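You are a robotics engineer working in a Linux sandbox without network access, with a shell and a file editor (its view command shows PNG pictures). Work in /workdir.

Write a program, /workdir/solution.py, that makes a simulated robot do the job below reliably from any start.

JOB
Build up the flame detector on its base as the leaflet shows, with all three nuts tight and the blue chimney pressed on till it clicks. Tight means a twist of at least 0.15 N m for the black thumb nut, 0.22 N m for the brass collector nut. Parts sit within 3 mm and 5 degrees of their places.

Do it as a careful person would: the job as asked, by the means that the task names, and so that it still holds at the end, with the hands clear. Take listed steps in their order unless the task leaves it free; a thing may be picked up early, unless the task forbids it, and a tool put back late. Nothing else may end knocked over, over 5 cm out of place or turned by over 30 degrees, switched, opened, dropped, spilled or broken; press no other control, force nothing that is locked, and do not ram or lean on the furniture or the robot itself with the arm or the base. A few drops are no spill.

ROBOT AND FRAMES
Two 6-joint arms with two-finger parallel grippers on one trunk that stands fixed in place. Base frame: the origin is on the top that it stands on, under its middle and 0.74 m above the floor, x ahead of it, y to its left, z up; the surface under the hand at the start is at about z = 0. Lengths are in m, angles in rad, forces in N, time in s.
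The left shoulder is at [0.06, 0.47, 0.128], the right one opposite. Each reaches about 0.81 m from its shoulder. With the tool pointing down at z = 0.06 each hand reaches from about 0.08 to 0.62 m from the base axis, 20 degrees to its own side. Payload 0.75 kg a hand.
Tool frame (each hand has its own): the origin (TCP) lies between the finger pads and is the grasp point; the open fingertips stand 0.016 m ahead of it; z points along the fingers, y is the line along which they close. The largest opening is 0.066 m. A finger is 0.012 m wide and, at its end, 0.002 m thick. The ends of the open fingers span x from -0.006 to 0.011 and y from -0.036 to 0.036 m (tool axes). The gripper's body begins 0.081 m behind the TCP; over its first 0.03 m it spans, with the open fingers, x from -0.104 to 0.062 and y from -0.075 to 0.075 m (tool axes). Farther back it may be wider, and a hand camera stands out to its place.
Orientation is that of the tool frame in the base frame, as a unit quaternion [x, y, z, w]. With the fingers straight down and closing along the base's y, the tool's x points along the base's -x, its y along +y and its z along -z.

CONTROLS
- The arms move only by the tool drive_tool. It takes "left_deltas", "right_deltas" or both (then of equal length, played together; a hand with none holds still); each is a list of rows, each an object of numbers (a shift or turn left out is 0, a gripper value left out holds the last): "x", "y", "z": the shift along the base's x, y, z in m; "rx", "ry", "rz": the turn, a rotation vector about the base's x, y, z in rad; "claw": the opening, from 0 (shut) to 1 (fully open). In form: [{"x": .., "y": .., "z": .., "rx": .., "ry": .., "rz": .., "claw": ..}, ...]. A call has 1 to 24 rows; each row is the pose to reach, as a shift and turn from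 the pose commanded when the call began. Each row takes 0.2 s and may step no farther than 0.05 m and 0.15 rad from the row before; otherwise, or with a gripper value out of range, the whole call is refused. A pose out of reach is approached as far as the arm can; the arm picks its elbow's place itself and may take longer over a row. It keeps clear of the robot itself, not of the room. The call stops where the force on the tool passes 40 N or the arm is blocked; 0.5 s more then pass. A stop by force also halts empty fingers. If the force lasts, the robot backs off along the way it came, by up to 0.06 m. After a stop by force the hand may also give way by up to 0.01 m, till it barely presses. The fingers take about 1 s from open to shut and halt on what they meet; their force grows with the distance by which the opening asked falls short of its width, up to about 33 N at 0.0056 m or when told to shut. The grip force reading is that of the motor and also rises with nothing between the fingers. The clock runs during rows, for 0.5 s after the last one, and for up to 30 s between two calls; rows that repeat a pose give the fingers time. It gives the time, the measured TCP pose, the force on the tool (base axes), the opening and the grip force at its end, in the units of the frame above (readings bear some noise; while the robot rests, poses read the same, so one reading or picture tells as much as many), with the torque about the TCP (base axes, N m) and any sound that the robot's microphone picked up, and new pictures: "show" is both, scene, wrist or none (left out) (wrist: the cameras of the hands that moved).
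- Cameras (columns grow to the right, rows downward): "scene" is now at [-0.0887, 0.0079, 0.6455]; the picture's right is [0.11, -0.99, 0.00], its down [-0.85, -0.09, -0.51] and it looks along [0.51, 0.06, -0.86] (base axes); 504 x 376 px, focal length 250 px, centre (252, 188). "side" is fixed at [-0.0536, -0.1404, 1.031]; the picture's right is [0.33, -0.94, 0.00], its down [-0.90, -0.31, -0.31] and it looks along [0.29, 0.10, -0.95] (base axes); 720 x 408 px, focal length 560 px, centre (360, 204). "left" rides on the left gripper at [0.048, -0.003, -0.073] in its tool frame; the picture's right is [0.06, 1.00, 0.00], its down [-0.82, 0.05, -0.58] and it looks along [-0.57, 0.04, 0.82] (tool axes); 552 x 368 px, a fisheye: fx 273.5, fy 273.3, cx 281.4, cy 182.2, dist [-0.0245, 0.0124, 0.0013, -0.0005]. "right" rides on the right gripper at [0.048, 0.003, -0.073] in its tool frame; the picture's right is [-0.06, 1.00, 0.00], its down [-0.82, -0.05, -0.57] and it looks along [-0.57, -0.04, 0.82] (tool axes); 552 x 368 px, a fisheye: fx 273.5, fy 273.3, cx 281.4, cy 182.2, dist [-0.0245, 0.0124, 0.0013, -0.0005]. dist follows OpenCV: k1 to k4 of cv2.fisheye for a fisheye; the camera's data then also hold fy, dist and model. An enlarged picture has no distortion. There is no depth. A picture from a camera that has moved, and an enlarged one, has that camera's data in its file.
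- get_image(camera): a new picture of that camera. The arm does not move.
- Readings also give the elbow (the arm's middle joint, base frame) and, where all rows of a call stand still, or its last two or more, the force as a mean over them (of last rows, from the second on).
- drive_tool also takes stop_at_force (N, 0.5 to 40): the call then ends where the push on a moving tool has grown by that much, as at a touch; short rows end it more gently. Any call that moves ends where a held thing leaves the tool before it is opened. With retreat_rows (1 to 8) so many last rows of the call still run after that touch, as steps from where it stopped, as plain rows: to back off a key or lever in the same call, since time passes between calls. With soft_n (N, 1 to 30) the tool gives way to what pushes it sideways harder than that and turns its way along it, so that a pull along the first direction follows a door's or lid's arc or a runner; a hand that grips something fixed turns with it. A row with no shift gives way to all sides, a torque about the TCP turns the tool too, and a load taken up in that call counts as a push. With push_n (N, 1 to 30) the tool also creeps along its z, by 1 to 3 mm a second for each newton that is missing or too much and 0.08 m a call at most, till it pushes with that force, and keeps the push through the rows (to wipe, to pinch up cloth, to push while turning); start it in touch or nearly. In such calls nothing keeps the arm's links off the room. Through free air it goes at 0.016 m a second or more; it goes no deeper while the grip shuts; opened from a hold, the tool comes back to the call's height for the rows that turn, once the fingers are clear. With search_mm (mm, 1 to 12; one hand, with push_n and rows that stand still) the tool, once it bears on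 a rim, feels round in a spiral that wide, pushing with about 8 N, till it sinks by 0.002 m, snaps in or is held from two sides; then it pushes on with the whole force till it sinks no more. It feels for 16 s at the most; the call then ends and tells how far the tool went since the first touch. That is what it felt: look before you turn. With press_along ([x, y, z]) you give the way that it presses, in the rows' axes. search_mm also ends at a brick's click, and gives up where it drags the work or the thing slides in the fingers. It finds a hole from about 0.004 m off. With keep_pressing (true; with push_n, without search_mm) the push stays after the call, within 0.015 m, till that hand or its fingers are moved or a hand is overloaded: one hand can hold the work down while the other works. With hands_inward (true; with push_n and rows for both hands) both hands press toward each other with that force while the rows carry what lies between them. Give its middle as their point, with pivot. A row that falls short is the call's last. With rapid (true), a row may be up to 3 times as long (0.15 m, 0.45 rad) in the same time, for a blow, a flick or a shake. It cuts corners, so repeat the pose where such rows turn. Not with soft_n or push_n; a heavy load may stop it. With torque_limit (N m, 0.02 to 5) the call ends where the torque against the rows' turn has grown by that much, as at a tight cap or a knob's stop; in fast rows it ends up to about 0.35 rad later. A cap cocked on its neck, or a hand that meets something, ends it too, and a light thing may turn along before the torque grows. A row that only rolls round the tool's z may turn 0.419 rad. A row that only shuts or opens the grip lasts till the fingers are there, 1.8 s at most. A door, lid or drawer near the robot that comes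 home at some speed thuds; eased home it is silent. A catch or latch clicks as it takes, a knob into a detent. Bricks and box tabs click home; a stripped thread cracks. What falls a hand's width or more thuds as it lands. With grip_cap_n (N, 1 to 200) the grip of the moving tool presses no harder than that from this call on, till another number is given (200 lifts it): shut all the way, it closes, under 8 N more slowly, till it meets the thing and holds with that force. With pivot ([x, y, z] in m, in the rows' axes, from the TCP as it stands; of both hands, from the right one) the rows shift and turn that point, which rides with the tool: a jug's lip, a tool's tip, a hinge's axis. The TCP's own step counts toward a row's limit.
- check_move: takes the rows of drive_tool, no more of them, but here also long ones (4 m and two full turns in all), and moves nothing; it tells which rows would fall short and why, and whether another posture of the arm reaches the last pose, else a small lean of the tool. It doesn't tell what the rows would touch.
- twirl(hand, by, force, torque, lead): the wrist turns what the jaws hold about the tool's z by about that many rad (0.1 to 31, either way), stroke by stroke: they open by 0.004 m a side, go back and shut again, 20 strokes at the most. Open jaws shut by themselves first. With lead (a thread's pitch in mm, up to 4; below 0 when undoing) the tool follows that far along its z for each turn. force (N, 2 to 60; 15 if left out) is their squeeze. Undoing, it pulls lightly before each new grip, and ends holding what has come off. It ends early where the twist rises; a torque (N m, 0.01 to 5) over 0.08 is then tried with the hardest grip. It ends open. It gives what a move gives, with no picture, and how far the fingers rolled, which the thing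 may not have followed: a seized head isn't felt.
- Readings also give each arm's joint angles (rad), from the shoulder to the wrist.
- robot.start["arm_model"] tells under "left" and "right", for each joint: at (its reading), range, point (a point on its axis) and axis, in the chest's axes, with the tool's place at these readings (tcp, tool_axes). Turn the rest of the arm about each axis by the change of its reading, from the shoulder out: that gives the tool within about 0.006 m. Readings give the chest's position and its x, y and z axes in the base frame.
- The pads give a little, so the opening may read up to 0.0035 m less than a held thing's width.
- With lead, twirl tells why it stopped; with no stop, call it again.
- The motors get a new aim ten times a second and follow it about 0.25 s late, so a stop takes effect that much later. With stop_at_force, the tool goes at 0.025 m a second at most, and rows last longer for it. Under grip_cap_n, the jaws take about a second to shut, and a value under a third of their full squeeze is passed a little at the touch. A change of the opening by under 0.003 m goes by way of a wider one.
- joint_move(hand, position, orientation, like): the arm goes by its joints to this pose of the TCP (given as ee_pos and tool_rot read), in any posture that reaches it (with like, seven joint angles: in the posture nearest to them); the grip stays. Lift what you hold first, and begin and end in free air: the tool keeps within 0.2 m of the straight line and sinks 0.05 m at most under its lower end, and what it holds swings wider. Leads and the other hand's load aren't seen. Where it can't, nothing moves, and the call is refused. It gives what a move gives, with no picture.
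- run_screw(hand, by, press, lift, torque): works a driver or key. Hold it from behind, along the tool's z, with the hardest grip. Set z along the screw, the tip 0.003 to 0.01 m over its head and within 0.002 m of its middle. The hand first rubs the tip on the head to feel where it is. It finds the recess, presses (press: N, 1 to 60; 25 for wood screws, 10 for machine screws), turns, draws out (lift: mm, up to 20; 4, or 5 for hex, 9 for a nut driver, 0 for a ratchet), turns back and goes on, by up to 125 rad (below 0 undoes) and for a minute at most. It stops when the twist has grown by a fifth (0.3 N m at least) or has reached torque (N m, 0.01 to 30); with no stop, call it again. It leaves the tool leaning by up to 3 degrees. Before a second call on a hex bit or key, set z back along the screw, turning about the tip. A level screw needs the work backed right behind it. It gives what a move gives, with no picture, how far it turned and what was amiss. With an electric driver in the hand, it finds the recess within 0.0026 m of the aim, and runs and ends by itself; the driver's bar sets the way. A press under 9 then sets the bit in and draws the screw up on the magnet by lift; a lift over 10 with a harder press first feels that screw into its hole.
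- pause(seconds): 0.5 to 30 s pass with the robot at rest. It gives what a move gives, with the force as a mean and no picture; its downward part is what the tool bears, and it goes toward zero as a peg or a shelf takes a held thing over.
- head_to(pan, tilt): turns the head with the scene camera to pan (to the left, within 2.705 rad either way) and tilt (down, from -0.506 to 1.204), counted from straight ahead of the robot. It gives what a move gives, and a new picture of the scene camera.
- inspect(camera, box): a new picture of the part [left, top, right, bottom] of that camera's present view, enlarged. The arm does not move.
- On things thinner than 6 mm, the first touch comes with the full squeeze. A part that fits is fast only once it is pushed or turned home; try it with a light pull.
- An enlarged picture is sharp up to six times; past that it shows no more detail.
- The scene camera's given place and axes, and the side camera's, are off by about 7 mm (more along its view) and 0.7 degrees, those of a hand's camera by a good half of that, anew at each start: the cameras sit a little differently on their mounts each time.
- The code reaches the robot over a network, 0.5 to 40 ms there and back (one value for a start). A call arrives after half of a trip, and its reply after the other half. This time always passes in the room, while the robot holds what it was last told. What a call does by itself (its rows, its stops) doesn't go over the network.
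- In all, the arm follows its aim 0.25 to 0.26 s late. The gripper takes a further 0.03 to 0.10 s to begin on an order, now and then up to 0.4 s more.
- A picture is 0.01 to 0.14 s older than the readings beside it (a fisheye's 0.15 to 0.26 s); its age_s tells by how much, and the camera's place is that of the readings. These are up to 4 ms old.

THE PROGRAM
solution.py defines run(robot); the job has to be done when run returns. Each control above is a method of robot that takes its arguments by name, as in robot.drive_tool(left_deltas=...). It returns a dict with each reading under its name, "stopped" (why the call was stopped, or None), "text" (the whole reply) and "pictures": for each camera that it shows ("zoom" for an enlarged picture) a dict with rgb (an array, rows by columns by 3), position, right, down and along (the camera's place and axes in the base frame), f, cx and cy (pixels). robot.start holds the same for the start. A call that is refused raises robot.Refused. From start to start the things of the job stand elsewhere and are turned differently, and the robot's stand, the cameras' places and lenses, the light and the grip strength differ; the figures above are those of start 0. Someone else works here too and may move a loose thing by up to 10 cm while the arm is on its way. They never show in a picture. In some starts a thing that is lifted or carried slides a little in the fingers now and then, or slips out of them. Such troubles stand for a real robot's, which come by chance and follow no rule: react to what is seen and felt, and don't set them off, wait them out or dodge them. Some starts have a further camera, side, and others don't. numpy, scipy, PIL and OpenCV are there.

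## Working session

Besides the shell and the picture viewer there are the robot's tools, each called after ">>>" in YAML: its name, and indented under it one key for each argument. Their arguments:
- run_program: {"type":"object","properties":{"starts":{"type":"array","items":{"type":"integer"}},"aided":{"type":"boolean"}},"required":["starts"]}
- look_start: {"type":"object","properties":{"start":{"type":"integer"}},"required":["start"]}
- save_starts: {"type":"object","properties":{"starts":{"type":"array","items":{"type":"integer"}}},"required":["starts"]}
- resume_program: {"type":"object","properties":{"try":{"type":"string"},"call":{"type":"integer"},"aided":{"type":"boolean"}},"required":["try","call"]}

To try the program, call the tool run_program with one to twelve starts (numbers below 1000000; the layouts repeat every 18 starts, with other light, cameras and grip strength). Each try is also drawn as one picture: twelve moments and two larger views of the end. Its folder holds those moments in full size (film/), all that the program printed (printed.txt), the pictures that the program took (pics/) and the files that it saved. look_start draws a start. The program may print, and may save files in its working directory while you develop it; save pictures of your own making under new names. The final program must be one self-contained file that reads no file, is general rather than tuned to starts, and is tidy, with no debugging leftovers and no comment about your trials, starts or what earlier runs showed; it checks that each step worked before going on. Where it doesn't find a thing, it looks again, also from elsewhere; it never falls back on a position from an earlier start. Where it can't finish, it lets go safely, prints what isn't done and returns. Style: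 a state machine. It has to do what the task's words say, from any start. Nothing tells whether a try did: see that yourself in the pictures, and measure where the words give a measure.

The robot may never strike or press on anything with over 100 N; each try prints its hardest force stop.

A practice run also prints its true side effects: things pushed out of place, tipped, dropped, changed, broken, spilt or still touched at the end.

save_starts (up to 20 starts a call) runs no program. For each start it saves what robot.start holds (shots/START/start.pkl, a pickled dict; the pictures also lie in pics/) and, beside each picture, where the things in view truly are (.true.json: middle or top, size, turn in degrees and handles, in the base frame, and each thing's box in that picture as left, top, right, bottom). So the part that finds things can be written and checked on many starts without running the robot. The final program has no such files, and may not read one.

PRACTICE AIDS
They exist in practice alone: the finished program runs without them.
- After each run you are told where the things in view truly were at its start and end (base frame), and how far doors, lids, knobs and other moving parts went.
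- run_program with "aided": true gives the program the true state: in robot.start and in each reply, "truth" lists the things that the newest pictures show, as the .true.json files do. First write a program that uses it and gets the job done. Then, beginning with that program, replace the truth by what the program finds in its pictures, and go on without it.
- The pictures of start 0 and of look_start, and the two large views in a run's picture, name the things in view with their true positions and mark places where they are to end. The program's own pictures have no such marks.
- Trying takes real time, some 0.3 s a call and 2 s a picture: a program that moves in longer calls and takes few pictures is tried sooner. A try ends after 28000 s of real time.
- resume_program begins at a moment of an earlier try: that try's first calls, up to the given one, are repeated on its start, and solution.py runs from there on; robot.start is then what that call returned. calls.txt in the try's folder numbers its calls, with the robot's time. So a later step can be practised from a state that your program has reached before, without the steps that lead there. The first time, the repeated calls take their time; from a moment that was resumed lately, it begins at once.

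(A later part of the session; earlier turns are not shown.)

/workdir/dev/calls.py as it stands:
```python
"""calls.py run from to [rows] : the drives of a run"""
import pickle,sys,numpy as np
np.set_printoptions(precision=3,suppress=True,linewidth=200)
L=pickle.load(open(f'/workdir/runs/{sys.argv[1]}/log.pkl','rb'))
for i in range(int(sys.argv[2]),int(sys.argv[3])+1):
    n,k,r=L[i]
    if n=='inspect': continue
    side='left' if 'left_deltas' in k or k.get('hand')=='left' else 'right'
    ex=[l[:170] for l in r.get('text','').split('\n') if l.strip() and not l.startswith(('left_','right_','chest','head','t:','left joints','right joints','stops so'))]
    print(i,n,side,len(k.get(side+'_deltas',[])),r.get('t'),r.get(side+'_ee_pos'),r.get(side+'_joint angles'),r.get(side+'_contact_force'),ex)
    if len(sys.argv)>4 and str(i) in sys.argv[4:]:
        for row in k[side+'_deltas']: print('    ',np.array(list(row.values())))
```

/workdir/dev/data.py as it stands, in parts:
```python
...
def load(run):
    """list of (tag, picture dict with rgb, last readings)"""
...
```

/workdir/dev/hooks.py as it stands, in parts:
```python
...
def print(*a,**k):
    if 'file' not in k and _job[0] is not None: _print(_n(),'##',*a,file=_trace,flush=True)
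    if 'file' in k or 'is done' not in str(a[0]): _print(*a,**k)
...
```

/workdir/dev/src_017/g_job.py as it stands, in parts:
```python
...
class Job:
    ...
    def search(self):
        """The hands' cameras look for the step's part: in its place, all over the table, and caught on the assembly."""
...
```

```bash
cd /workdir && cat > dev/heard.py <<'EOF'
"""heard.py run...: all sounds"""
import sys,pickle,re
for run in sys.argv[1:]:
    try: L=pickle.load(open(f'/workdir/runs/{run}/log.pkl','rb'))
    except Exception: continue
    print(run,[(i,m) for i,(n,k,r) in enumerate(L) for m in re.findall(r'heard: (.*)',r.get('text',''))])
EOF
python3 dev/heard.py $(cd runs; ls -d 01[03-7]_*); python3 dev/calls.py 017_start38 626 666 | cut -c1-260
```

```text
010_start11 [(1709, 'snap'), (1714, 'pop'), (1732, 'snap'), (1738, 'pop'), (1753, 'snap'), (1759, 'pop'), (1776, 'snap'), (1783, 'pop'), (1797, 'snap'), (1804, 'pop'), (1818, 'snap'), (1824, 'pop'), (1843, 'snap'), (1849, 'pop'), (1863, 'snap'), (1870, 'pop'), (1884, 'snap'), (1890, 'pop'), (1905, 'snap'), (1912, 'pop'), (1929, 'snap')]
010_start3 []
013_start0 [(591, 'snap'), (593, 'pop')]
013_start1 [(514, 'snap'), (516, 'pop')]
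013_start12 [(577, 'snap')]
013_start13 [(694, 'snap')]
013_start3 [(610, 'snap'), (612, 'pop')]
013_start4 [(600, 'snap'), (602, 'pop')]
013_start6 []
013_start7 []
014_start20 [(539, 'snap')]
014_start23 []
014_start25 []
014_start27 []
014_start28 [(410, 'thud'), (641, 'snap'), (647, 'pop')]
014_start29 [(570, 'snap')]
014_start32 []
014_start34 [(808, 'snap')]
016_start24 [(581, 'snap'), (583, 'pop')]
016_start25 [(579, 'snap'), (581, 'pop')]
016_start26 [(691, 'snap'), (693, 'pop')]
016_start27 [(613, 'snap'), (615, 'pop')]
016_start31 [(700, 'snap'), (702, 'pop'), (720, 'snap'), (729, 'pop')]
016_start32 [(538, 'snap')]
016_start33 [(581, 'snap'), (587, 'pop')]
016_start34 [(573, 'snap'), (575, 'pop')]
016_start35 [(586, 'snap')]
017_start36 [(617, 'snap')]
017_start37 [(577, 'snap')]
017_start38 [(631, 'snap'), (633, 'pop'), (655, 'snap'), (664, 'pop')]
017_start39 [(550, 'snap'), (552, 'pop')]
017_start40 [(645, 'snap'), (647, 'pop')]
017_start41 [(560, 'snap')]
017_start46 [(547, 'snap'), (553, 'pop')]
017_start47 [(628, 'snap')]
017_start48 [(677, 'snap')]
626 drive_tool right 16 1323.9 [0.2578, 0.0568, 0.149] [1.208, 0.63, 0.0, 0.908, 0.012, 1.412, -0.04] [4.7, 8.4, 2.6] []
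631 drive_tool right 6 1330.6 [0.258, 0.0574, 0.148] [1.208, 0.623, 0.0, 0.925, 0.012, 1.391, -0.037] [4.4, 11.5, 3.2] ['heard: snap']
632 drive_tool right 2 1331.5 [0.258, 0.0574, 0.148] [1.208, 0.623, 0.0, 0.927, 0.012, 1.391, -0.037] [3.2, 8.5, -3.5] []
633 drive_tool right 2 1332.6 [0.2576, 0.0563, 0.148] [1.208, 0.623, 0.0, 0.925, 0.012, 1.396, -0.037] [1.3, 2.1, -0.3] ['heard: pop']
634 drive_tool right 7 1334.5 [0.256, 0.0556, 0.2039] [1.21, 0.613, 0.0, 0.761, 0.01, 1.539, -0.033] [-1.0, -4.9, -1.8] []
635 drive_tool right 8 1336.6 [0.2579, 0.0578, 0.2089] [1.208, 0.656, 0.0, 0.665, 0.01, 1.604, -0.037] [4.3, 11.4, 2.6] []
640 drive_tool right 21 1347.5 [0.1584, -0.2088, 0.177] [1.218, -0.52, 0.0, 2.288, -0.014, 0.949, 0.056] [0.5, -0.6, 2.1] []
641 drive_tool left 21 1352.2 [0.2607, 0.067, 0.1805] [1.114, 0.361, 0.0, 1.236, -0.01, 1.602, 0.009] [-0.1, -0.2, 2.4] []
646 joint_move left 0 1360.1 [0.2607, 0.0674, 0.1778] [1.112, 0.365, 0.0, 1.239, -0.009, 1.6, 0.009] [-0.5, -0.9, 2.4] []
647 drive_tool left 9 1362.4 [0.2606, 0.0676, 0.1724] [1.114, 0.361, 0.0, 1.26, -0.01, 1.58, 0.007] [1.0, 0.7, 2.3] []
648 drive_tool left 9 1364.7 [0.2601, 0.0678, 0.1724] [1.112, 0.36, 0.0, 1.265, -0.007, 1.576, 0.007] [-1.8, 2.1, -0.7] []
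649 drive_tool left 9 1367.0 [0.2607, 0.0672, 0.1759] [1.11, 0.358, 0.0, 1.255, -0.003, 1.581, 0.012] [-0.1, -0.3, 1.9] []
650 drive_tool left 9 1369.4 [0.2625, 0.0691, 0.1734] [1.107, 0.358, 0.0, 1.264, -0.009, 1.576, 0.007] [0.2, -0.2, 3.5] []
651 drive_tool left 9 1371.7 [0.2611, 0.0698, 0.1732] [1.11, 0.354, 0.0, 1.269, -0.012, 1.576, 0.01] [-0.6, -0.3, 1.4] []
652 drive_tool left 9 1374.0 [0.2595, 0.0677, 0.1734] [1.114, 0.354, 0.0, 1.267, -0.009, 1.573, 0.003] [-0.3, 0.0, 2.3] []
653 drive_tool left 9 1376.4 [0.2616, 0.0677, 0.1746] [1.11, 0.363, 0.0, 1.253, -0.007, 1.585, 0.005] [0.3, -0.8, 2.1] []
654 drive_tool left 23 1381.5 [0.2623, 0.0682, 0.1514] [1.108, 0.368, 0.0, 1.321, -0.007, 1.51, 0.003] [0.9, -0.5, 0.7] []
655 drive_tool left 2 1382.6 [0.2613, 0.0684, 0.1504] [1.11, 0.368, 0.0, 1.326, -0.009, 1.506, 0.003] [-2.6, 3.1, 6.6] ['heard: snap']
656 drive_tool left 6 1384.3 [0.2612, 0.0684, 0.1503] [1.11, 0.363, 0.0, 1.333, -0.009, 1.499, 0.003] [-0.6, -0.3, 13.1] []
657 drive_tool left 6 1386.0 [0.2612, 0.0685, 0.1499] [1.11, 0.353, 0.0, 1.349, -0.009, 1.478, 0.005] [0.0, 0.3, 15.4] []
658 drive_tool left 6 1387.8 [0.2613, 0.0682, 0.1488] [1.11, 0.353, 0.0, 1.356, -0.009, 1.47, 0.005] [-1.3, 0.8, 17.0] []
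659 drive_tool left 6 1389.5 [0.2616, 0.0675, 0.1459] [1.11, 0.353, 0.0, 1.365, -0.009, 1.456, 0.005] [-2.7, 1.6, 17.4] []
660 drive_tool left 6 1391.2 [0.2618, 0.0672, 0.145] [1.11, 0.349, 0.0, 1.372, -0.009, 1.445, 0.005] [-1.7, 3.6, 25.6] []
661 drive_tool left 6 1392.9 [0.2618, 0.0673, 0.145] [1.11, 0.344, 0.0, 1.379, -0.009, 1.436, 0.005] [-3.8, 7.5, 34.9] []
662 drive_tool left 2 1393.9 [0.2619, 0.0672, 0.145] [1.11, 0.349, 0.0, 1.372, -0.009, 1.445, 0.005] [-3.9, 6.5, 16.0] []
663 drive_tool left 2 1395.0 [0.2649, 0.0687, 0.1451] [1.105, 0.353, 0.0, 1.367, -0.012, 1.452, 0.002] [-2.3, 6.2, 16.2] []
664 drive_tool left 8 1397.1 [0.2634, 0.0705, 0.1741] [1.105, 0.354, 0.0, 1.269, -0.01, 1.576, 0.002] [-0.3, 1.2, -2.2] ['heard: pop']
665 drive_tool left 9 1399.4 [0.2617, 0.0701, 0.1965] [1.107, 0.337, 0.0, 1.22, -0.005, 1.623, 0.007] [0.9, -0.4, 2.3] []
```

```bash
cd /workdir && cat > /tmp/p.py <<'EOF'
import sys,pickle,re,numpy as np
for run in sys.argv[1:]:
    L=pickle.load(open(f'/workdir/runs/{run}/log.pkl','rb'))
    idx=[i for i,(n,k,r) in enumerate(L) if re.search('heard: (snap|pop)',r.get('text',''))]
    if not idx: continue
    print('==',run)
    for i in range(max(idx[0]-6,0),min(idx[0]+9,len(L))):
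        n,k,r=L[i]
        if n!='drive_tool' and not (i==idx[0]-1 or i==idx[0]+8): continue
        side='left' if 'left_deltas' in k else 'right'
        tr={t['name']:t for t in r.get('truth') or []}
        c=tr.get('blue chimney'); b=tr.get('brass collector nut')
        print(i,n[:5],*((np.round(np.array(r[side+'_ee_pos'])*1000,1),r[side+'_contact_force'],'w',r[side+'_grip_width']) if n=='drive_tool' else ()),re.findall('heard: (.*)',r['text']),c and (c['centre'],c['tilt']),b and b['centre'])
EOF
python3 /tmp/p.py 017_start36 017_start37 017_start39 017_start40 017_start41 017_start46 017_start47 017_start48 | cut -c1-200; python3 - <<'EOF'
import pickle
L=pickle.load(open('/workdir/runs/017_start39/log.pkl','rb'))
print(L[550][2]['text'])
print([t for t in L[550][2]['truth'] if 'chim' in t['name']])
EOF
```

```text
== 017_start36
611 drive [248.6  65.7 160.5] [3.5, 9.2, 2.5] w 0.0186 [] ([0.254, 0.061, 0.151], 0) [0.254, 0.061, 0.107]
612 drive [249.   65.  148.7] [4.0, 9.2, 1.3] w 0.0186 [] ([0.254, 0.06, 0.14], 0) [0.254, 0.061, 0.107]
616 inspe [] ([0.254, 0.06, 0.14], 0) [0.254, 0.061, 0.107]
617 drive [248.8  65.3 147.1] [4.6, 10.3, 5.1] w 0.0185 ['snap'] ([0.254, 0.061, 0.138], 1) [0.254, 0.061, 0.107]
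618 drive [248.8  65.2 147.1] [0.9, 0.0, -7.4] w 0.0185 [] ([0.254, 0.061, 0.138], 1) [0.254, 0.061, 0.107]
619 drive [248.4  64.8 147.1] [2.0, 5.5, 0.6] w 0.0283 [] ([0.254, 0.061, 0.138], 0) [0.254, 0.061, 0.107]
620 drive [245.8  62.9 208.9] [-2.5, -7.2, -3.4] w 0.0283 [] ([0.254, 0.061, 0.138], 0) [0.254, 0.061, 0.107]
621 drive [247.8  65.4 208.3] [4.6, 10.3, 5.0] w 0.0659 [] ([0.254, 0.061, 0.138], 0) [0.254, 0.061, 0.107]
625 inspe [] ([0.254, 0.061, 0.138], 0) [0.254, 0.061, 0.107]
== 017_start37
574 drive [256.7 -46.4 165.7] [0.7, 1.4, 1.9] w 0.0185 [] ([0.255, -0.043, 0.151], 0) [0.254, -0.044, 0.107]
575 drive [255.2 -46.6 165.8] [0.3, 1.8, 1.6] w 0.0185 [] ([0.254, -0.043, 0.151], 1) [0.254, -0.044, 0.107]
576 drive [255.4 -45.9 166.2] [0.7, 0.3, 2.7] w 0.0185 [] ([0.254, -0.043, 0.151], 0) [0.254, -0.044, 0.107]
577 drive [255.2 -46.5 152.6] [-1.6, -1.2, -1.7] w 0.0185 ['snap'] ([0.254, -0.044, 0.138], 0) [0.254, -0.044, 0.107]
582 drive [255.2 -46.5 152.6] [-0.1, -1.2, -2.0] w 0.0185 [] ([0.254, -0.044, 0.138], 0) [0.254, -0.044, 0.107]
583 drive [255.1 -46.6 152.7] [-2.5, -3.4, -1.7] w 0.0276 [] ([0.254, -0.044, 0.138], 0) [0.254, -0.044, 0.107]
584 drive [255.1 -48.4 192.2] [0.2, 1.2, -2.6] w 0.0276 [] ([0.254, -0.044, 0.138], 0) [0.254, -0.044, 0.107]
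585 drive [256.6 -46.3 206.7] [3.1, 6.7, 0.2] w 0.0659 [] ([0.254, -0.044, 0.138], 0) [0.254, -0.044, 0.107]
== 017_start39
544 drive [208.4  13.6 160.1] [3.5, 9.0, 0.6] w 0.0185 [] ([0.205, 0.01, 0.151], 0) [0.205, 0.01, 0.107]
545 drive [208.1  13.3 148.8] [2.9, 7.9, 1.0] w 0.0185 [] ([0.204, 0.01, 0.139], 0) [0.205, 0.01, 0.107]
549 inspe [] ([0.204, 0.01, 0.139], 0) [0.205, 0.01, 0.107]
550 drive [208.3  13.  147.9] [3.6, 7.1, 3.6] w 0.0185 ['snap'] ([0.205, 0.01, 0.138], 0) [0.205, 0.01, 0.107]
551 drive [208.3  13.  147.9] [2.8, 7.1, 3.8] w 0.0185 [] ([0.205, 0.01, 0.138], 0) [0.205, 0.01, 0.107]
552 drive [207.9  13.1 148. ] [0.7, 2.1, -0.6] w 0.0276 ['pop'] ([0.205, 0.01, 0.139], 0) [0.205, 0.01, 0.107]
553 drive [207.1  10.5 198.5] [-0.9, -3.5, -2.7] w 0.0276 [] ([0.205, 0.01, 0.139], 0) [0.205, 0.01, 0.107]
554 drive [207.4  13.2 206.2] [2.6, 7.2, 2.5] w 0.0654 [] ([0.205, 0.01, 0.139], 0) [0.205, 0.01, 0.107]
558 inspe [] ([0.205, 0.01, 0.139], 0) [0.205, 0.01, 0.107]
== 017_start40
639 drive [256.2  62.3 155. ] [3.3, 6.4, 5.4] w 0.0187 [] ([0.255, 0.063, 0.145], 2) [0.255, 0.062, 0.107]
644 drive [255.9  62.3 154.8] [3.5, 6.7, 7.1] w 0.0187 [] ([0.255, 0.063, 0.145], 2) [0.255, 0.062, 0.107]
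645 drive [256.1  61.6 148.1] [3.0, 6.8, 5.7] w 0.0187 ['snap'] ([0.255, 0.062, 0.138], 2) [0.255, 0.062, 0.107]
646 drive [256.1  61.6 148.1] [3.1, 6.2, 1.3] w 0.0187 [] ([0.255, 0.062, 0.138], 1) [0.255, 0.062, 0.107]
647 drive [256.1  61.3 146.9] [3.5, 5.1, 1.4] w 0.0278 ['pop'] ([0.255, 0.062, 0.138], 0) [0.255, 0.062, 0.107]
648 drive [254.7  58.8 216.5] [-3.2, -8.7, -3.9] w 0.0278 [] ([0.255, 0.062, 0.138], 0) [0.255, 0.062, 0.107]
649 drive [256.1  62.1 211.8] [4.8, 11.2, 3.0] w 0.0657 [] ([0.255, 0.062, 0.138], 0) [0.255, 0.062, 0.107]
653 inspe [] ([0.255, 0.062, 0.138], 0) [0.255, 0.062, 0.107]
== 017_start41
554 drive [252.8 -37.9 156.4] [1.8, 0.7, 0.8] w 0.0188 [] ([0.254, -0.041, 0.143], 4) [0.254, -0.041, 0.107]
559 drive [252.8 -38.2 152.1] [0.5, 1.1, 2.2] w 0.0188 [] ([0.254, -0.041, 0.139], 4) [0.254, -0.041, 0.107]
560 drive [252.5 -37.8 151.1] [-0.4, -1.4, 13.4] w 0.0188 ['snap'] ([0.254, -0.041, 0.138], 0) [0.254, -0.041, 0.107]
561 drive [252.5 -37.9 151.1] [-1.6, -3.3, 3.7] w 0.0188 [] ([0.254, -0.041, 0.138], 0) [0.254, -0.041, 0.107]
562 drive [252.3 -37.8 149.9] [-0.6, -3.0, -0.8] w 0.0277 [] ([0.254, -0.041, 0.138], 0) [0.254, -0.041, 0.107]
563 drive [251.2 -38.7 192.5] [0.1, 1.3, -2.0] w 0.0277 [] ([0.254, -0.041, 0.138], 0) [0.254, -0.041, 0.107]
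564 drive [253.  -37.3 205.3] [3.2, 6.0, 2.2] w 0.0658 [] ([0.254, -0.041, 0.138], 0) [0.254, -0.041, 0.107]
568 inspe [] ([0.254, -0.041, 0.138], 0) [0.254, -0.041, 0.107]
== 017_start46
543 drive [257.1 -37.8 162.3] [0.6, -0.4, 1.1] w 0.0186 [] ([0.255, -0.041, 0.151], 1) [0.255, -0.041, 0.107]
544 drive [256.5 -38.8 162.4] [-0.9, -0.3, 0.6] w 0.0186 [] ([0.254, -0.042, 0.151], 1) [0.255, -0.041, 0.107]
545 drive [256.1 -36.5 161.3] [0.8, 0.2, 2.2] w 0.0186 [] ([0.254, -0.039, 0.149], 0) [0.255, -0.041, 0.107]
546 drive [256.8 -37.6 162.4] [-0.4, -0.2, 1.3] w 0.0186 [] ([0.255, -0.041, 0.151], 0) [0.255, -0.041, 0.107]
547 drive [256.4 -37.5 150.3] [0.5, 1.2, 6.4] w 0.0186 ['snap'] ([0.254, -0.04, 0.138], 0) [0.255, -0.041, 0.107]
552 drive [256.4 -37.5 150.3] [0.7, -0.4, 4.9] w 0.0186 [] ([0.254, -0.041, 0.138], 0) [0.255, -0.041, 0.107]
553 drive [256.4 -37.6 150.4] [-1.7, -2.6, -1.6] w 0.0274 ['pop'] ([0.254, -0.04, 0.139], 0) [0.255, -0.041, 0.107]
554 drive [255.6 -38.6 186.8] [1.8, 5.1, 0.0] w 0.0274 [] ([0.254, -0.04, 0.139], 0) [0.255, -0.041, 0.107]
555 drive [257.3 -37.8 198.7] [3.0, 6.9, 2.0] w 0.0654 [] ([0.254, -0.04, 0.139], 0) [0.255, -0.041, 0.107]
== 017_start47
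622 drive [254.4  60.5 159.8] [4.0, 9.5, 0.8] w 0.0188 [] ([0.254, 0.061, 0.15], 0) [0.254, 0.061, 0.107]
623 drive [254.3  60.1 148.7] [4.2, 10.9, 1.3] w 0.0188 [] ([0.254, 0.061, 0.139], 0) [0.254, 0.061, 0.107]
627 inspe [] ([0.254, 0.061, 0.139], 0) [0.254, 0.061, 0.107]
628 drive [254.7  60.2 147.7] [3.4, 9.3, 2.2] w 0.0188 ['snap'] ([0.254, 0.061, 0.138], 1) [0.254, 0.061, 0.107]
629 drive [254.7  60.1 147.7] [4.2, 10.5, 2.6] w 0.0188 [] ([0.254, 0.061, 0.138], 1) [0.254, 0.061, 0.107]
630 drive [253.9  59.2 144.9] [1.0, 1.6, -0.7] w 0.0276 [] ([0.254, 0.061, 0.138], 0) [0.254, 0.061, 0.107]
631 drive [252.4  57.6 212.5] [-2.2, -7.6, -3.1] w 0.0276 [] ([0.254, 0.061, 0.138], 0) [0.254, 0.061, 0.107]
632 drive [255.1  60.7 211.8] [4.5, 11.4, 4.3] w 0.0655 [] ([0.254, 0.061, 0.138], 0) [0.254, 0.061, 0.107]
636 inspe [] ([0.254, 0.061, 0.138], 0) [0.254, 0.061, 0.107]
== 017_start48
671 drive [261.2  52.1 159.1] [4.2, 10.8, 1.3] w 0.0186 [] ([0.255, 0.06, 0.151], 0) [0.255, 0.061, 0.107]
672 drive [261.6  52.3 147. ] [5.0, 9.9, 1.7] w 0.0186 [] ([0.255, 0.061, 0.139], 0) [0.255, 0.061, 0.107]
676 inspe [] ([0.255, 0.061, 0.139], 0) [0.255, 0.061, 0.107]
677 drive [261.7  52.  145.8] [4.4, 9.5, 4.8] w 0.0186 ['snap'] ([0.255, 0.06, 0.138], 1) [0.255, 0.061, 0.107]
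678 drive [261.7  52.  145.8] [3.4, 7.9, -1.6] w 0.0186 [] ([0.255, 0.06, 0.138], 1) [0.255, 0.061, 0.107]
679 drive [261.7  52.  145.8] [0.5, 1.3, 1.2] w 0.0274 [] ([0.255, 0.061, 0.138], 0) [0.255, 0.061, 0.107]
680 drive [259.5  51.2 208.7] [-2.9, -8.6, -3.7] w 0.0274 [] ([0.255, 0.061, 0.138], 0) [0.255, 0.061, 0.107]
681 drive [261.   53.9 209.4] [2.8, 6.8, 0.1] w 0.0659 [] ([0.255, 0.061, 0.138], 0) [0.255, 0.061, 0.107]
685 inspe [] ([0.255, 0.061, 0.138], 0) [0.255, 0.061, 0.107]
t: 1154.5
left_ee_pos: [0.1137, 0.2767, 0.1611]
left_tool_rot: [0.542, 0.813, -0.15, 0.149]
left_contact_force: [-0.2, 0.9, 0.8]
left_ft_torque: [0.04, 0.01, -0.02]
left_grip_width: 0.0662
left_grip_force: 0.1
left_joint angles: [1.248, -0.824, 0.0, 2.503, 0.061, 1.04, 0.051]
left_elbow: [0.0035, 0.6377, 0.3748]
right_ee_pos: [0.2083, 0.013, 0.1479]
right_tool_rot: [0.018, 0.997, 0.0, -0.079]
right_contact_force: [3.6, 7.1, 3.6]
right_ft_torque: [-0.28, 0.02, 0.03]
right_grip_width: 0.0185
right_grip_force: 32.9
right_joint angles: [1.215, 0.583, 0.0, 0.99, 0.15, 1.621, 1.253]
right_elbow: [0.135, -0.2677, 0.3463]
right joints allow a turn about the tool's z of: [1.745, -4.189]
chest position: [-0.0, -0.0001, 0.128]
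chest axes: [[1.0, 0.0, 0.0], [0.0, 1.0, 0.0], [0.0, 0.0, 1.0]]
head pan, tilt: [-0.002, 1.08]
heard: snap
[{'name': 'blue chimney', 'centre': [0.205, 0.01, 0.138], 'size': [0.024, 0.024, 0.028], 'yaw': 39.0, 'tilt': 0, 'foot_top_z': [0.124, 0.152]}]
```

```bash
cd /workdir && cat > /tmp/p2.py <<'EOF'
import sys,pickle,re,numpy as np
run,a,b=sys.argv[1],int(sys.argv[2]),int(sys.argv[3])
L=pickle.load(open(f'/workdir/runs/{run}/log.pkl','rb'))
for i in range(a,min(b,len(L))):
    n,k,r=L[i]
    if n!='drive_tool': continue
    side='left' if 'left_deltas' in k else 'right'
    tr={t['name']:t for t in r.get('truth') or []}
    c=tr.get('blue chimney'); bb=tr.get('brass collector nut'); t=tr.get('collector tube'); row=k[side+'_deltas'][-1]
    print(i,side[0],'dz %.1f'%(row.get('z',0)*1000),np.round(np.array(r[side+'_ee_pos'])*1000,1),r[side+'_contact_force'],'w',r[side+'_grip_width'],re.findall('heard: (.*)',r['text']),c and (c['centre'],c['tilt'],c['foot_top_z']),bb and bb['foot_top_z'],t and t['foot_top_z'],(r['stopped'] or '')[:20])
EOF
python3 /tmp/p2.py 010_start11 1700 1765 | cut -c1-200; python3 /tmp/p2.py 010_start11 1920 1990 | cut -c1-200; python3 /tmp/p2.py 016_start31 695 735 | cut -c1-200
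```

```text
1700 r dz -32.3 [ 137.7 -223.6  178.1] [0.2, -0.3, 2.4] w 0.0658 [] ([0.225, 0.048, 0.137], 0, [0.123, 0.151]) [0.088, 0.122] [0.066, 0.131] 
1701 l dz 13.5 [221.7  38.9 172.7] [0.8, -1.2, 1.5] w 0.0291 [] ([0.225, 0.048, 0.137], 0, [0.123, 0.151]) [0.088, 0.122] [0.066, 0.131] 
1706 l dz -2.0 [222.8  41.  171.6] [-0.5, -0.4, 2.5] w 0.0291 [] ([0.225, 0.048, 0.137], 0, [0.123, 0.151]) [0.088, 0.122] [0.066, 0.131] 
1707 l dz -26.0 [223.4  41.5 145. ] [0.8, -0.7, 2.1] w 0.0291 [] ([0.225, 0.048, 0.137], 0, [0.123, 0.151]) [0.088, 0.122] [0.066, 0.131] 
1708 l dz 0.0 [222.7  41.2 144.8] [-0.4, -1.6, 2.5] w 0.0187 [] ([0.225, 0.049, 0.137], 0, [0.123, 0.151]) [0.088, 0.122] [0.066, 0.131] 
1709 l dz -6.0 [222.8  41.1 144.3] [-1.5, 1.5, 14.0] w 0.0187 ['snap'] ([0.225, 0.048, 0.137], 0, [0.123, 0.151]) [0.088, 0.122] [0.066, 0.131] 
1710 l dz -6.0 [222.8  41.2 144.3] [-2.1, 2.7, 17.1] w 0.0187 [] ([0.225, 0.048, 0.137], 0, [0.122, 0.151]) [0.088, 0.122] [0.066, 0.131] 
1711 l dz -6.0 [223.1  40.6 142.7] [-1.9, 4.8, 22.9] w 0.0187 [] ([0.225, 0.048, 0.136], 0, [0.122, 0.151]) [0.088, 0.122] [0.066, 0.131] 
1712 l dz -6.0 [223.1  40.7 142.7] [-3.2, 7.5, 31.3] w 0.0187 [] ([0.225, 0.048, 0.136], 0, [0.122, 0.15]) [0.088, 0.122] [0.066, 0.131] 
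1713 l dz 9.4 [223.1  40.6 142.7] [-2.0, 5.7, 15.8] w 0.0187 [] ([0.225, 0.048, 0.136], 0, [0.122, 0.15]) [0.088, 0.122] [0.066, 0.131] 
1714 l dz 0.0 [224.  41. 143.] [0.1, -0.4, -0.1] w 0.0278 ['pop'] ([0.225, 0.048, 0.137], 0, [0.123, 0.151]) [0.088, 0.122] [0.066, 0.131] 
1715 l dz 55.4 [223.   43.  175.2] [-1.1, 3.2, -3.2] w 0.0278 [] ([0.225, 0.048, 0.137], 0, [0.123, 0.151]) [0.088, 0.122] [0.066, 0.131] 
1716 l dz -2.0 [221.9  39.5 183.7] [0.4, 0.0, 1.7] w 0.0655 [] ([0.225, 0.048, 0.137], 0, [0.123, 0.151]) [0.088, 0.122] [0.066, 0.131] 
1721 l dz -9.9 [225.2  43.  174.3] [-0.2, -0.6, 1.8] w 0.0288 [] ([0.225, 0.048, 0.137], 0, [0.123, 0.151]) [0.088, 0.122] [0.066, 0.131] 
1726 l dz -5.4 [222.6  39.9 168.9] [-0.4, -1.0, 1.8] w 0.0288 [] ([0.225, 0.048, 0.137], 0, [0.123, 0.151]) [0.088, 0.122] [0.066, 0.131] 
1727 l dz -0.0 [221.5  43.  169.2] [0.6, -1.6, 1.7] w 0.0288 [] ([0.225, 0.048, 0.137], 0, [0.123, 0.151]) [0.088, 0.122] [0.066, 0.131] 
1728 l dz -0.3 [223.4  40.5 166.6] [-0.4, -0.2, 0.3] w 0.0288 [] ([0.225, 0.048, 0.137], 0, [0.123, 0.151]) [0.088, 0.122] [0.066, 0.131] 
1729 l dz 2.3 [222.4  41.6 170.5] [0.3, -0.8, 2.2] w 0.0288 [] ([0.225, 0.048, 0.137], 0, [0.123, 0.151]) [0.088, 0.122] [0.066, 0.131] 
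1730 l dz -24.7 [223.6  41.4 145.9] [0.0, -0.6, 2.1] w 0.0288 [] ([0.225, 0.048, 0.137], 0, [0.123, 0.151]) [0.088, 0.122] [0.066, 0.131] 
1731 l dz 0.0 [222.8  41.1 145.5] [-0.2, -2.2, 4.2] w 0.0191 [] ([0.225, 0.048, 0.137], 0, [0.123, 0.151]) [0.088, 0.122] [0.066, 0.131] 
1732 l dz -6.0 [222.9  41.1 145.1] [-1.3, 1.7, 10.7] w 0.0191 ['snap'] ([0.225, 0.048, 0.137], 0, [0.123, 0.151]) [0.088, 0.122] [0.066, 0.131] 
1733 l dz -6.0 [222.9  41.1 145.1] [-2.0, 1.2, 17.9] w 0.0191 [] ([0.225, 0.048, 0.136], 0, [0.122, 0.151]) [0.088, 0.122] [0.066, 0.131] 
1734 l dz -6.0 [223.1  40.4 143.4] [-2.5, 4.3, 21.9] w 0.0191 [] ([0.225, 0.048, 0.136], 0, [0.122, 0.151]) [0.088, 0.122] [0.066, 0.131] 
1735 l dz -6.0 [223.4  40.1 142.5] [-3.0, 6.6, 31.8] w 0.0191 [] ([0.225, 0.048, 0.136], 0, [0.122, 0.15]) [0.088, 0.122] [0.066, 0.131] 
1736 l dz 9.5 [223.4  40.1 142.6] [-2.4, 5.6, 16.2] w 0.0191 [] ([0.225, 0.048, 0.136], 0, [0.122, 0.15]) [0.088, 0.122] [0.066, 0.131] 
1737 l dz 0.0 [226.7  41.4 142.9] [0.2, -0.6, 1.2] w 0.028 [] ([0.225, 0.048, 0.136], 0, [0.122, 0.15]) [0.088, 0.122] [0.066, 0.131] 
1738 l dz 55.4 [223.1  43.1 176.7] [-0.8, 2.2, -3.2] w 0.0278 ['pop'] ([0.225, 0.048, 0.137], 0, [0.123, 0.151]) [0.088, 0.122] [0.066, 0.131] 
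1739 l dz -2.0 [221.5  40.9 184.4] [0.6, -1.3, 2.5] w 0.0656 [] ([0.225, 0.048, 0.137], 0, [0.123, 0.151]) [0.088, 0.122] [0.066, 0.131] 
1744 l dz -9.4 [223.4  40.8 175.6] [0.4, -1.4, 1.6] w 0.0286 [] ([0.225, 0.048, 0.137], 0, [0.123, 0.151]) [0.088, 0.122] [0.066, 0.131] 
1749 l dz -5.7 [224.3  39.9 170.5] [-0.4, -1.2, 2.0] w 0.0286 [] ([0.225, 0.048, 0.137], 0, [0.123, 0.151]) [0.088, 0.122] [0.066, 0.131] 
1750 l dz -0.6 [223.4  41.7 169.3] [-0.7, -0.8, 2.0] w 0.0286 [] ([0.225, 0.048, 0.137], 0, [0.123, 0.151]) [0.088, 0.122] [0.066, 0.131] 
1751 l dz -23.7 [224.2  42.6 145.4] [1.4, -1.9, 1.9] w 0.0286 [] ([0.225, 0.048, 0.137], 0, [0.123, 0.151]) [0.088, 0.122] [0.066, 0.131] 
1752 l dz 0.0 [222.5  42.1 144.9] [-0.7, -0.4, 3.1] w 0.0184 [] ([0.225, 0.049, 0.137], 0, [0.123, 0.151]) [0.088, 0.122] [0.066, 0.131] 
1753 l dz -6.0 [222.6  41.9 144.4] [-0.1, -0.1, 13.7] w 0.0184 ['snap'] ([0.225, 0.048, 0.136], 0, [0.122, 0.151]) [0.088, 0.122] [0.066, 0.131] 
1754 l dz -6.0 [222.7  41.8 144.1] [-1.4, 3.3, 17.7] w 0.0184 [] ([0.225, 0.048, 0.136], 0, [0.122, 0.15]) [0.088, 0.122] [0.066, 0.131] 
1755 l dz -6.0 [222.8  41.4 143. ] [-2.3, 4.3, 22.0] w 0.0184 [] ([0.225, 0.048, 0.136], 0, [0.122, 0.15]) [0.088, 0.122] [0.066, 0.131] 
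1756 l dz -6.0 [222.8  41.4 142.7] [-2.8, 3.4, 29.6] w 0.0184 [] ([0.225, 0.048, 0.136], 0, [0.122, 0.15]) [0.088, 0.122] [0.066, 0.131] 
1757 l dz -6.0 [222.8  41.4 142.6] [-5.6, 9.5, 38.1] w 0.0184 [] ([0.225, 0.048, 0.136], 0, [0.122, 0.15]) [0.088, 0.122] [0.066, 0.131] 
1758 l dz 11.4 [222.8  41.3 142.6] [-4.1, 8.6, 18.7] w 0.0184 [] ([0.225, 0.048, 0.136], 0, [0.122, 0.15]) [0.088, 0.122] [0.066, 0.131] 
1759 l dz 0.0 [223.6  41.8 142.7] [-0.6, 0.8, -0.3] w 0.0274 ['pop'] ([0.225, 0.048, 0.136], 0, [0.122, 0.15]) [0.088, 0.122] [0.066, 0.131] 
1760 l dz 55.8 [223.1  43.1 174.2] [-1.2, 4.2, -1.9] w 0.0274 [] ([0.225, 0.048, 0.136], 0, [0.122, 0.15]) [0.088, 0.122] [0.066, 0.131] 
1761 l dz -2.0 [223.9  40.3 181.8] [0.0, -1.2, 2.6] w 0.0654 [] ([0.225, 0.048, 0.136], 0, [0.122, 0.15]) [0.088, 0.122] [0.066, 0.131] 
1924 l dz -2.8 [224.1  40.9 170.2] [0.9, -1.9, 2.4] w 0.029 [] ([0.226, 0.048, 0.136], 0, [0.122, 0.15]) [0.088, 0.122] [0.066, 0.131] 
1925 l dz -1.3 [221.7  40.8 169.4] [0.8, -0.8, 1.4] w 0.029 [] ([0.226, 0.048, 0.136], 0, [0.122, 0.15]) [0.088, 0.122] [0.066, 0.131] 
1926 l dz -0.5 [225.   40.7 167.2] [0.7, -2.4, 1.9] w 0.029 [] ([0.226, 0.048, 0.136], 0, [0.122, 0.15]) [0.088, 0.122] [0.066, 0.131] 
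1927 l dz 1.7 [223.5  40.9 170. ] [0.2, -2.0, 2.1] w 0.029 [] ([0.226, 0.048, 0.136], 0, [0.122, 0.15]) [0.088, 0.122] [0.066, 0.131] 
1928 l dz -24.3 [223.6  41.3 145.4] [0.1, -1.1, 2.5] w 0.029 [] ([0.226, 0.048, 0.136], 0, [0.122, 0.15]) [0.088, 0.122] [0.066, 0.131] 
1929 l dz 0.0 [223.3  40.9 145.2] [0.2, -2.1, 6.0] w 0.0187 ['snap'] ([0.226, 0.048, 0.136], 0, [0.122, 0.15]) [0.088, 0.122] [0.066, 0.131] 
1930 l dz -6.0 [223.3  40.9 145.2] [-1.0, 0.7, 14.8] w 0.0187 [] ([0.226, 0.048, 0.136], 0, [0.122, 0.15]) [0.088, 0.122] [0.066, 0.131] 
1931 l dz -6.0 [223.3  40.9 145.1] [-2.7, 5.9, 19.3] w 0.0187 [] ([0.226, 0.048, 0.136], 0, [0.122, 0.15]) [0.088, 0.122] [0.066, 0.131] 
1932 l dz -6.0 [223.4  40.4 143. ] [-1.8, 3.0, 22.9] w 0.0187 [] ([0.226, 0.048, 0.136], 0, [0.122, 0.15]) [0.088, 0.122] [0.066, 0.131] 
1933 l dz -6.0 [223.3  40.2 142.2] [-3.1, 8.1, 30.2] w 0.0187 [] ([0.226, 0.048, 0.136], 0, [0.122, 0.15]) [0.088, 0.122] [0.066, 0.131] 
1934 l dz 9.1 [223.3  40.2 142.2] [-3.4, 5.1, 15.5] w 0.0187 [] ([0.226, 0.048, 0.136], 0, [0.122, 0.15]) [0.088, 0.122] [0.066, 0.131] 
1935 l dz 0.0 [224.9  40.6 142.6] [-0.9, 2.6, -0.6] w 0.0285 [] ([0.226, 0.048, 0.136], 0, [0.122, 0.15]) [0.088, 0.122] [0.066, 0.131] 
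1936 l dz 53.8 [223.6  42.8 173.7] [-0.2, 2.5, -2.4] w 0.0285 [] ([0.226, 0.048, 0.136], 0, [0.122, 0.15]) [0.088, 0.122] [0.066, 0.131] 
1937 l dz -2.0 [221.6  40.9 181.2] [-0.5, 0.0, 1.1] w 0.0659 [] ([0.226, 0.048, 0.136], 0, [0.122, 0.15]) [0.088, 0.122] [0.066, 0.131] 
1942 l dz -8.3 [224.5  40.8 172.3] [-1.6, 2.3, 0.6] w 0.0293 [] ([0.226, 0.048, 0.136], 0, [0.122, 0.15]) [0.088, 0.122] [0.066, 0.131] 
1947 l dz -4.0 [223.3  40.  170.4] [-0.5, -1.6, 2.3] w 0.0293 [] ([0.226, 0.048, 0.136], 0, [0.122, 0.15]) [0.088, 0.122] [0.066, 0.131] 
1948 l dz -2.1 [223.8  41.  166.9] [-0.3, -1.1, 1.7] w 0.0293 [] ([0.226, 0.048, 0.136], 0, [0.122, 0.15]) [0.088, 0.122] [0.066, 0.131] 
1949 l dz -20.8 [224.2  41.2 146.8] [0.8, -2.2, 1.6] w 0.0293 [] ([0.226, 0.048, 0.136], 0, [0.122, 0.15]) [0.088, 0.122] [0.066, 0.131] 
1950 l dz 0.0 [223.   40.5 146.7] [-0.1, -0.4, 9.3] w 0.0187 [] ([0.225, 0.048, 0.136], 0, [0.122, 0.15]) [0.088, 0.122] [0.066, 0.131] 
1951 l dz -6.0 [223.4  40.4 146.7] [-0.6, 0.6, 13.9] w 0.0182 [] ([0.226, 0.048, 0.136], 0, [0.122, 0.15]) [0.088, 0.122] [0.066, 0.131] 
1952 l dz -6.0 [223.4  40.5 146.6] [-2.7, 4.1, 19.6] w 0.0182 [] ([0.226, 0.048, 0.136], 0, [0.122, 0.15]) [0.088, 0.122] [0.066, 0.131] 
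1953 l dz -6.0 [223.6  40.2 145.8] [-2.3, 6.9, 20.3] w 0.0182 [] ([0.226, 0.048, 0.136], 0, [0.122, 0.15]) [0.088, 0.122] [0.066, 0.131] 
1954 l dz -6.0 [224.1  39.1 142.3] [-1.4, 3.0, 26.1] w 0.0182 [] ([0.226, 0.048, 0.136], 0, [0.122, 0.15]) [0.088, 0.122] [0.066, 0.131] 
1955 l dz -6.0 [224.   39.2 142.2] [-3.2, 6.4, 34.1] w 0.0182 [] ([0.226, 0.048, 0.136], 0, [0.122, 0.15]) [0.088, 0.122] [0.066, 0.131] 
1956 l dz 10.2 [224.1  39.1 142.2] [-2.8, 5.3, 16.9] w 0.0182 [] ([0.226, 0.048, 0.136], 0, [0.122, 0.15]) [0.088, 0.122] [0.066, 0.131] 
1957 l dz 0.0 [225.3  39.5 142.6] [-0.5, 0.7, -0.5] w 0.0285 [] ([0.226, 0.048, 0.136], 0, [0.122, 0.15]) [0.088, 0.122] [0.066, 0.131] 
1958 l dz 54.3 [223.7  42.7 165.7] [0.2, 0.3, -3.3] w 0.0285 [] ([0.226, 0.048, 0.136], 0, [0.122, 0.15]) [0.088, 0.122] [0.066, 0.131] 
1959 l dz -2.0 [224.   39.7 179.3] [-0.7, -0.9, 2.0] w 0.0661 [] ([0.226, 0.048, 0.136], 0, [0.122, 0.15]) [0.088, 0.122] [0.066, 0.131] 
1964 l dz 0.0 [223.8  40.3 178.7] [0.5, -0.2, 1.5] w 0.0661 [] ([0.226, 0.048, 0.136], 0, [0.122, 0.15]) [0.088, 0.122] [0.066, 0.131] 
1965 l dz 65.0 [223.7  41.4 237.8] [-2.2, 6.3, -2.8] w 0.0661 [] ([0.226, 0.048, 0.136], 0, [0.122, 0.15]) [0.088, 0.122] [0.066, 0.131] 
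1966 l dz 13.6 [227.3  64.4 250.1] [2.6, -6.4, 3.6] w 0.0661 [] ([0.226, 0.048, 0.136], 0, [0.122, 0.15]) [0.088, 0.122] [0.066, 0.131] 
1967 l dz -31.0 [253.3 451.3 230.5] [0.6, -0.1, 2.2] w 0.0661 [] ([0.226, 0.048, 0.136], 0, [0.122, 0.15]) [0.088, 0.122] [0.066, 0.131] 
1968 r dz 17.7 [ 142.5 -239.9  188. ] [-0.8, 0.4, -2.2] w 0.0658 [] ([0.226, 0.048, 0.136], 0, [0.122, 0.15]) [0.088, 0.122] [0.066, 0.131] 
1969 r dz 29.5 [ 250.8 -448.9  226.1] [0.6, -0.6, 1.7] w 0.0658 [] ([0.226, 0.048, 0.136], 0, [0.122, 0.15]) [0.088, 0.122] [0.066, 0.131] 
695 r dz -12.4 [256.4  59.2 147.7] [5.2, 10.2, 2.4] w 0.0188 [] ([0.254, 0.061, 0.139], 0, [0.125, 0.153]) [0.09, 0.124] [0.068, 0.133] 
700 r dz -5.0 [256.9  59.6 146.9] [3.6, 8.7, 3.1] w 0.0188 ['snap'] ([0.254, 0.061, 0.138], 1, [0.124, 0.152]) [0.09, 0.124] [0.068, 0.133] 
701 r dz 0.9 [256.9  59.6 146.9] [3.4, 6.2, -0.8] w 0.0188 [] ([0.254, 0.061, 0.138], 1, [0.124, 0.152]) [0.09, 0.124] [0.068, 0.133] 
702 r dz 0.0 [256.8  59.4 147. ] [1.1, 1.4, 0.6] w 0.0277 ['pop'] ([0.254, 0.061, 0.138], 0, [0.124, 0.152]) [0.09, 0.124] [0.068, 0.133] 
703 r dz 54.2 [254.9  58.  207.3] [-3.0, -8.6, -4.5] w 0.0277 [] ([0.254, 0.061, 0.138], 0, [0.124, 0.152]) [0.09, 0.124] [0.068, 0.133] 
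704 r dz 10.0 [257.8  60.3 205.7] [2.9, 8.4, 1.7] w 0.0659 [] ([0.254, 0.061, 0.138], 0, [0.124, 0.152]) [0.09, 0.124] [0.068, 0.133] 
709 r dz -50.2 [ 155.6 -208.   175.8] [-0.3, 0.2, 1.5] w 0.0659 [] ([0.254, 0.061, 0.138], 0, [0.124, 0.152]) [0.09, 0.124] [0.068, 0.133] 
710 l dz 20.4 [246.1  59.1 185.8] [-0.1, -0.7, 1.0] w 0.029 [] ([0.254, 0.061, 0.138], 0, [0.124, 0.152]) [0.09, 0.124] [0.068, 0.133] 
716 l dz -6.2 [247.9  60.4 177.4] [0.8, -0.6, 2.0] w 0.029 [] ([0.254, 0.061, 0.138], 0, [0.124, 0.152]) [0.09, 0.124] [0.068, 0.133] 
717 l dz 0.1 [248.5  61.6 177.6] [0.9, -1.1, 2.4] w 0.029 [] ([0.254, 0.061, 0.138], 0, [0.124, 0.152]) [0.09, 0.124] [0.068, 0.133] 
718 l dz 0.0 [249.2  61.4 176.7] [0.3, -0.3, 1.5] w 0.029 [] ([0.254, 0.061, 0.138], 0, [0.124, 0.152]) [0.09, 0.124] [0.068, 0.133] 
719 l dz -21.2 [249.7  62.4 154.7] [0.2, -1.6, 2.5] w 0.029 [] ([0.254, 0.061, 0.138], 0, [0.124, 0.152]) [0.09, 0.124] [0.068, 0.133] 
720 l dz 0.0 [249.   62.  154.4] [0.1, 0.7, 5.4] w 0.0186 ['snap'] ([0.254, 0.061, 0.138], 0, [0.124, 0.152]) [0.09, 0.124] [0.068, 0.133] 
721 l dz -5.0 [249.1  62.  154.3] [-0.4, 1.3, 13.1] w 0.0186 [] ([0.254, 0.061, 0.138], 0, [0.124, 0.152]) [0.09, 0.124] [0.068, 0.133] 
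722 l dz -5.0 [249.2  62.1 154.1] [-1.6, 2.1, 16.0] w 0.0186 [] ([0.254, 0.061, 0.138], 0, [0.124, 0.152]) [0.09, 0.124] [0.068, 0.133] 
723 l dz -5.0 [249.5  61.7 152.4] [-1.3, 2.3, 16.9] w 0.0187 [] ([0.254, 0.061, 0.138], 0, [0.124, 0.152]) [0.09, 0.124] [0.068, 0.133] 
724 l dz -5.0 [250.3  60.8 148.7] [-0.4, 1.6, 20.1] w 0.0186 [] ([0.254, 0.062, 0.138], 0, [0.124, 0.152]) [0.09, 0.124] [0.068, 0.133] 
725 l dz -5.0 [250.3  60.8 148.6] [-3.0, 4.4, 28.1] w 0.0186 [] ([0.254, 0.062, 0.138], 0, [0.124, 0.152]) [0.09, 0.124] [0.068, 0.133] 
726 l dz -5.0 [250.3  60.9 148.5] [-3.8, 5.5, 34.7] w 0.0186 [] ([0.254, 0.062, 0.138], 0, [0.124, 0.152]) [0.09, 0.124] [0.068, 0.133] 
727 l dz 10.4 [250.3  60.9 148.6] [-3.3, 6.0, 17.1] w 0.0186 [] ([0.254, 0.062, 0.138], 0, [0.124, 0.152]) [0.09, 0.124] [0.068, 0.133] 
728 l dz 0.0 [253.2  62.2 148.3] [-1.2, 3.6, 18.3] w 0.0275 [] ([0.254, 0.062, 0.138], 0, [0.124, 0.152]) [0.09, 0.124] [0.068, 0.133] 
729 l dz 55.2 [248.9  65.  177.1] [0.1, 0.5, -3.3] w 0.0277 ['pop'] ([0.254, 0.061, 0.138], 0, [0.124, 0.152]) [0.09, 0.124] [0.068, 0.133] 
730 l dz 10.0 [248.5  63.4 202.8] [-0.2, 1.6, 0.6] w 0.0656 [] ([0.254, 0.061, 0.138], 0, [0.124, 0.152]) [0.09, 0.124] [0.068, 0.133] 
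```

```bash
cd /workdir && ls *.png *.jpg dev/*.png 2>/dev/null | head -40; grep -il leaf runs/00*/printed.txt | head; ls runs | head -30
```

```text
runs/003_start0/printed.txt
002_start0
003_start0
004_start0
004_start1
005_start0
005_start4
005_start6
005_start7
005_start8
006_start0
006_start1
006_start11
006_start3
006_start5
006_start9
007_start14
007_start9
008_start14
009_start0
009_start1
009_start21
009_start3
010_start11
010_start3
011_start0
011_start1
011_start12
011_start13
011_start3
011_start5
```

```bash
cd /workdir && cat runs/003_start0/printed.txt | head -20; ls runs/002_start0/pics runs/003_start0/pics | grep -v json | head -70; cat mont.py
```

```text
[{'name': 'flame jet', 'centre': [0.338, -0.033, 0.02], 'size': [0.01, 0.01, 0.04], 'yaw': -18.0, 'tilt': 0, 'foot_top_z': [0.0, 0.04]}, {'name': 'red gasket', 'centre': [0.223, 0.352, 0.019], 'size': [0.116, 0.046, 0.002], 'yaw': -89.0, 'tilt': 0, 'foot_top_z': [0.018, 0.02]}, {'name': 'detector housing', 'centre': [0.336, 0.236, 0.036], 'size': [0.116, 0.05, 0.052], 'yaw': -108.0, 'tilt': 0, 'foot_top_z': [0.01, 0.062]}, {'name': 'white insulator', 'centre': [0.348, -0.128, 0.011], 'size': [0.022, 0.022, 0.012], 'yaw': 129.0, 'tilt': 40, 'foot_top_z': [-0.003, 0.026]}, {'name': 'collector tube', 'centre': [0.149, 0.057, 0.033], 'size': [0.021, 0.021, 0.065], 'yaw': -52.0, 'tilt': 0, 'foot_top_z': [0.0, 0.065]}, {'name': 'white insulator', 'centre': [0.063, -0.245, 0.006], 'size': [0.022, 0.022, 0.012], 'yaw': 155.0, 'tilt': 0, 'foot_top_z': [0.0, 0.012]}, {'name': 'black thumb nut', 'centre': [0.327, -0.329, 0.007], 'size': [0.022, 0.022, 0.014], 'yaw': 52.0, 'tilt': 0, 'foot_top_z': [0.0, 0.014]}, {'name': 'black thumb nut', 'centre': [0.155, -0.337, 0.007], 'size': [0.022, 0.022, 0.014], 'yaw':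 -126.0, 'tilt': 0, 'foot_top_z': [0.0, 0.014]}, {'name': 'brass collector nut', 'centre': [0.254, -0.299, 0.027], 'size': [0.038, 0.038, 0.034], 'yaw': -146.0, 'tilt': 0, 'foot_top_z': [0.01, 0.044]}, {'name': 'blue chimney', 'centre': [0.38, -0.065, 0.014], 'size': [0.024, 0.024, 0.028], 'yaw': -178.0, 'tilt': 0, 'foot_top_z': [0.0, 0.028]}, {'name': 'detector base', 'centre': [0.255, 0.06, 0.03], 'size': [0.16, 0.09, 0.06], 'yaw': -90.0, 'tilt': 0, 'foot_top_z': [0.0, 0.06]}, {'name': 'detector leaflet', 'centre': [0.537, -0.122, 0.133], 'size': [0.42, 0.193, 0.265], 'yaw': -92.0, 'tilt': 0, 'foot_top_z': [0.0, 0.265]}, {'name': 'collector board', 'centre': [0.26, -0.19, 0.016], 'size': [0.22, 0.16, 0.032], 'yaw': -90.0, 'tilt': 0, 'foot_top_z': [0.0, 0.032]}, {'name': 'teal t-shirt', 'centre': [0.558, 0.241, 0.054], 'corners': [[0.448, 0.206, 0.02], [0.652, 0.162, 0.069], [0.673, 0.318, 0.017], [0.459, 0.311, 0.016]], 'top_z': 0.151}, {'name': 'housing board', 'centre': [0.259, 0.315, 0.013], 'size': [0.22, 0.16, 0.025], 'yaw': -89.0, 'tilt': 0, 'foot_top_z': [0.0, 0.025]}, {'name': 'white laundry tub', 'centre': [0.56, 0.23, 0.038], 'size': [0.23, 0.28, 0.075], 'yaw': -90.0, 'tilt': 0, 'foot_top_z': [0.0, 0.075]}]
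wall 81.65785956382751
runs/002_start0/pics:
000_left.png
000_right.png
000_scene.png
000_side.png
001_left.png
001_right.png
001_scene.png
002_scene.png
003_zoom.png
004_zoom.png
005_zoom.png
006_zoom.png
007_zoom.png
008_side.png
009_zoom.png
010_zoom.png
011_zoom.png

runs/003_start0/pics:
000_left.png
000_right.png
000_scene.png
000_side.png
006_right.png
007_zoom.png
009_right.png
010_zoom.png
012_right.png
013_zoom.png
019_right.png
020_zoom.png
024_right.png
025_zoom.png
028_right.png
029_zoom.png
033_right.png
034_zoom.png
039_right.png
040_zoom.png
041_zoom.png
042_zoom.png
043_zoom.png
047_scene.png
048_zoom.png
049_zoom.png
050_zoom.png
051_zoom.png
052_zoom.png
053_zoom.png
054_zoom.png
055_zoom.png
056_zoom.png
057_zoom.png
058_zoom.png
import sys,cv2,numpy as np
def mont(files,out,cols=2,scale=1.0,labels=None):
    ims=[cv2.imread(f) if isinstance(f,str) else f for f in files]
    ims=[cv2.resize(i,None,fx=scale,fy=scale,interpolation=cv2.INTER_CUBIC if scale>1 else cv2.INTER_AREA) for i in ims]
    h=max(i.shape[0] for i in ims);w=max(i.shape[1] for i in ims)
    R=(len(ims)+cols-1)//cols
    o=np.zeros((R*h,cols*w,3),np.uint8)
    for k,i in enumerate(ims):
        if labels is not None: l=labels[k]
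        else: l=files[k].split('/')[-1][:-4] if isinstance(files[k],str) else ''
        i=np.ascontiguousarray(i)
        cv2.putText(i,l,(3,13),cv2.FONT_HERSHEY_SIMPLEX,0.45,(0,255,255),1)
        o[k//cols*h:k//cols*h+i.shape[0],k%cols*w:k%cols*w+i.shape[1]]=i
    cv2.imwrite(out,o)
if __name__=='__main__':
    mont(sys.argv[4:],sys.argv[1],int(sys.argv[2]),float(sys.argv[3]))
```

```bash
cd /workdir && python3 mont.py /tmp/m.png 3 0.8 runs/002_start0/pics/00[3-7]_zoom.png runs/002_start0/pics/009_zoom.png runs/002_start0/pics/01[01]_zoom.png
```

```text
(no output)
```

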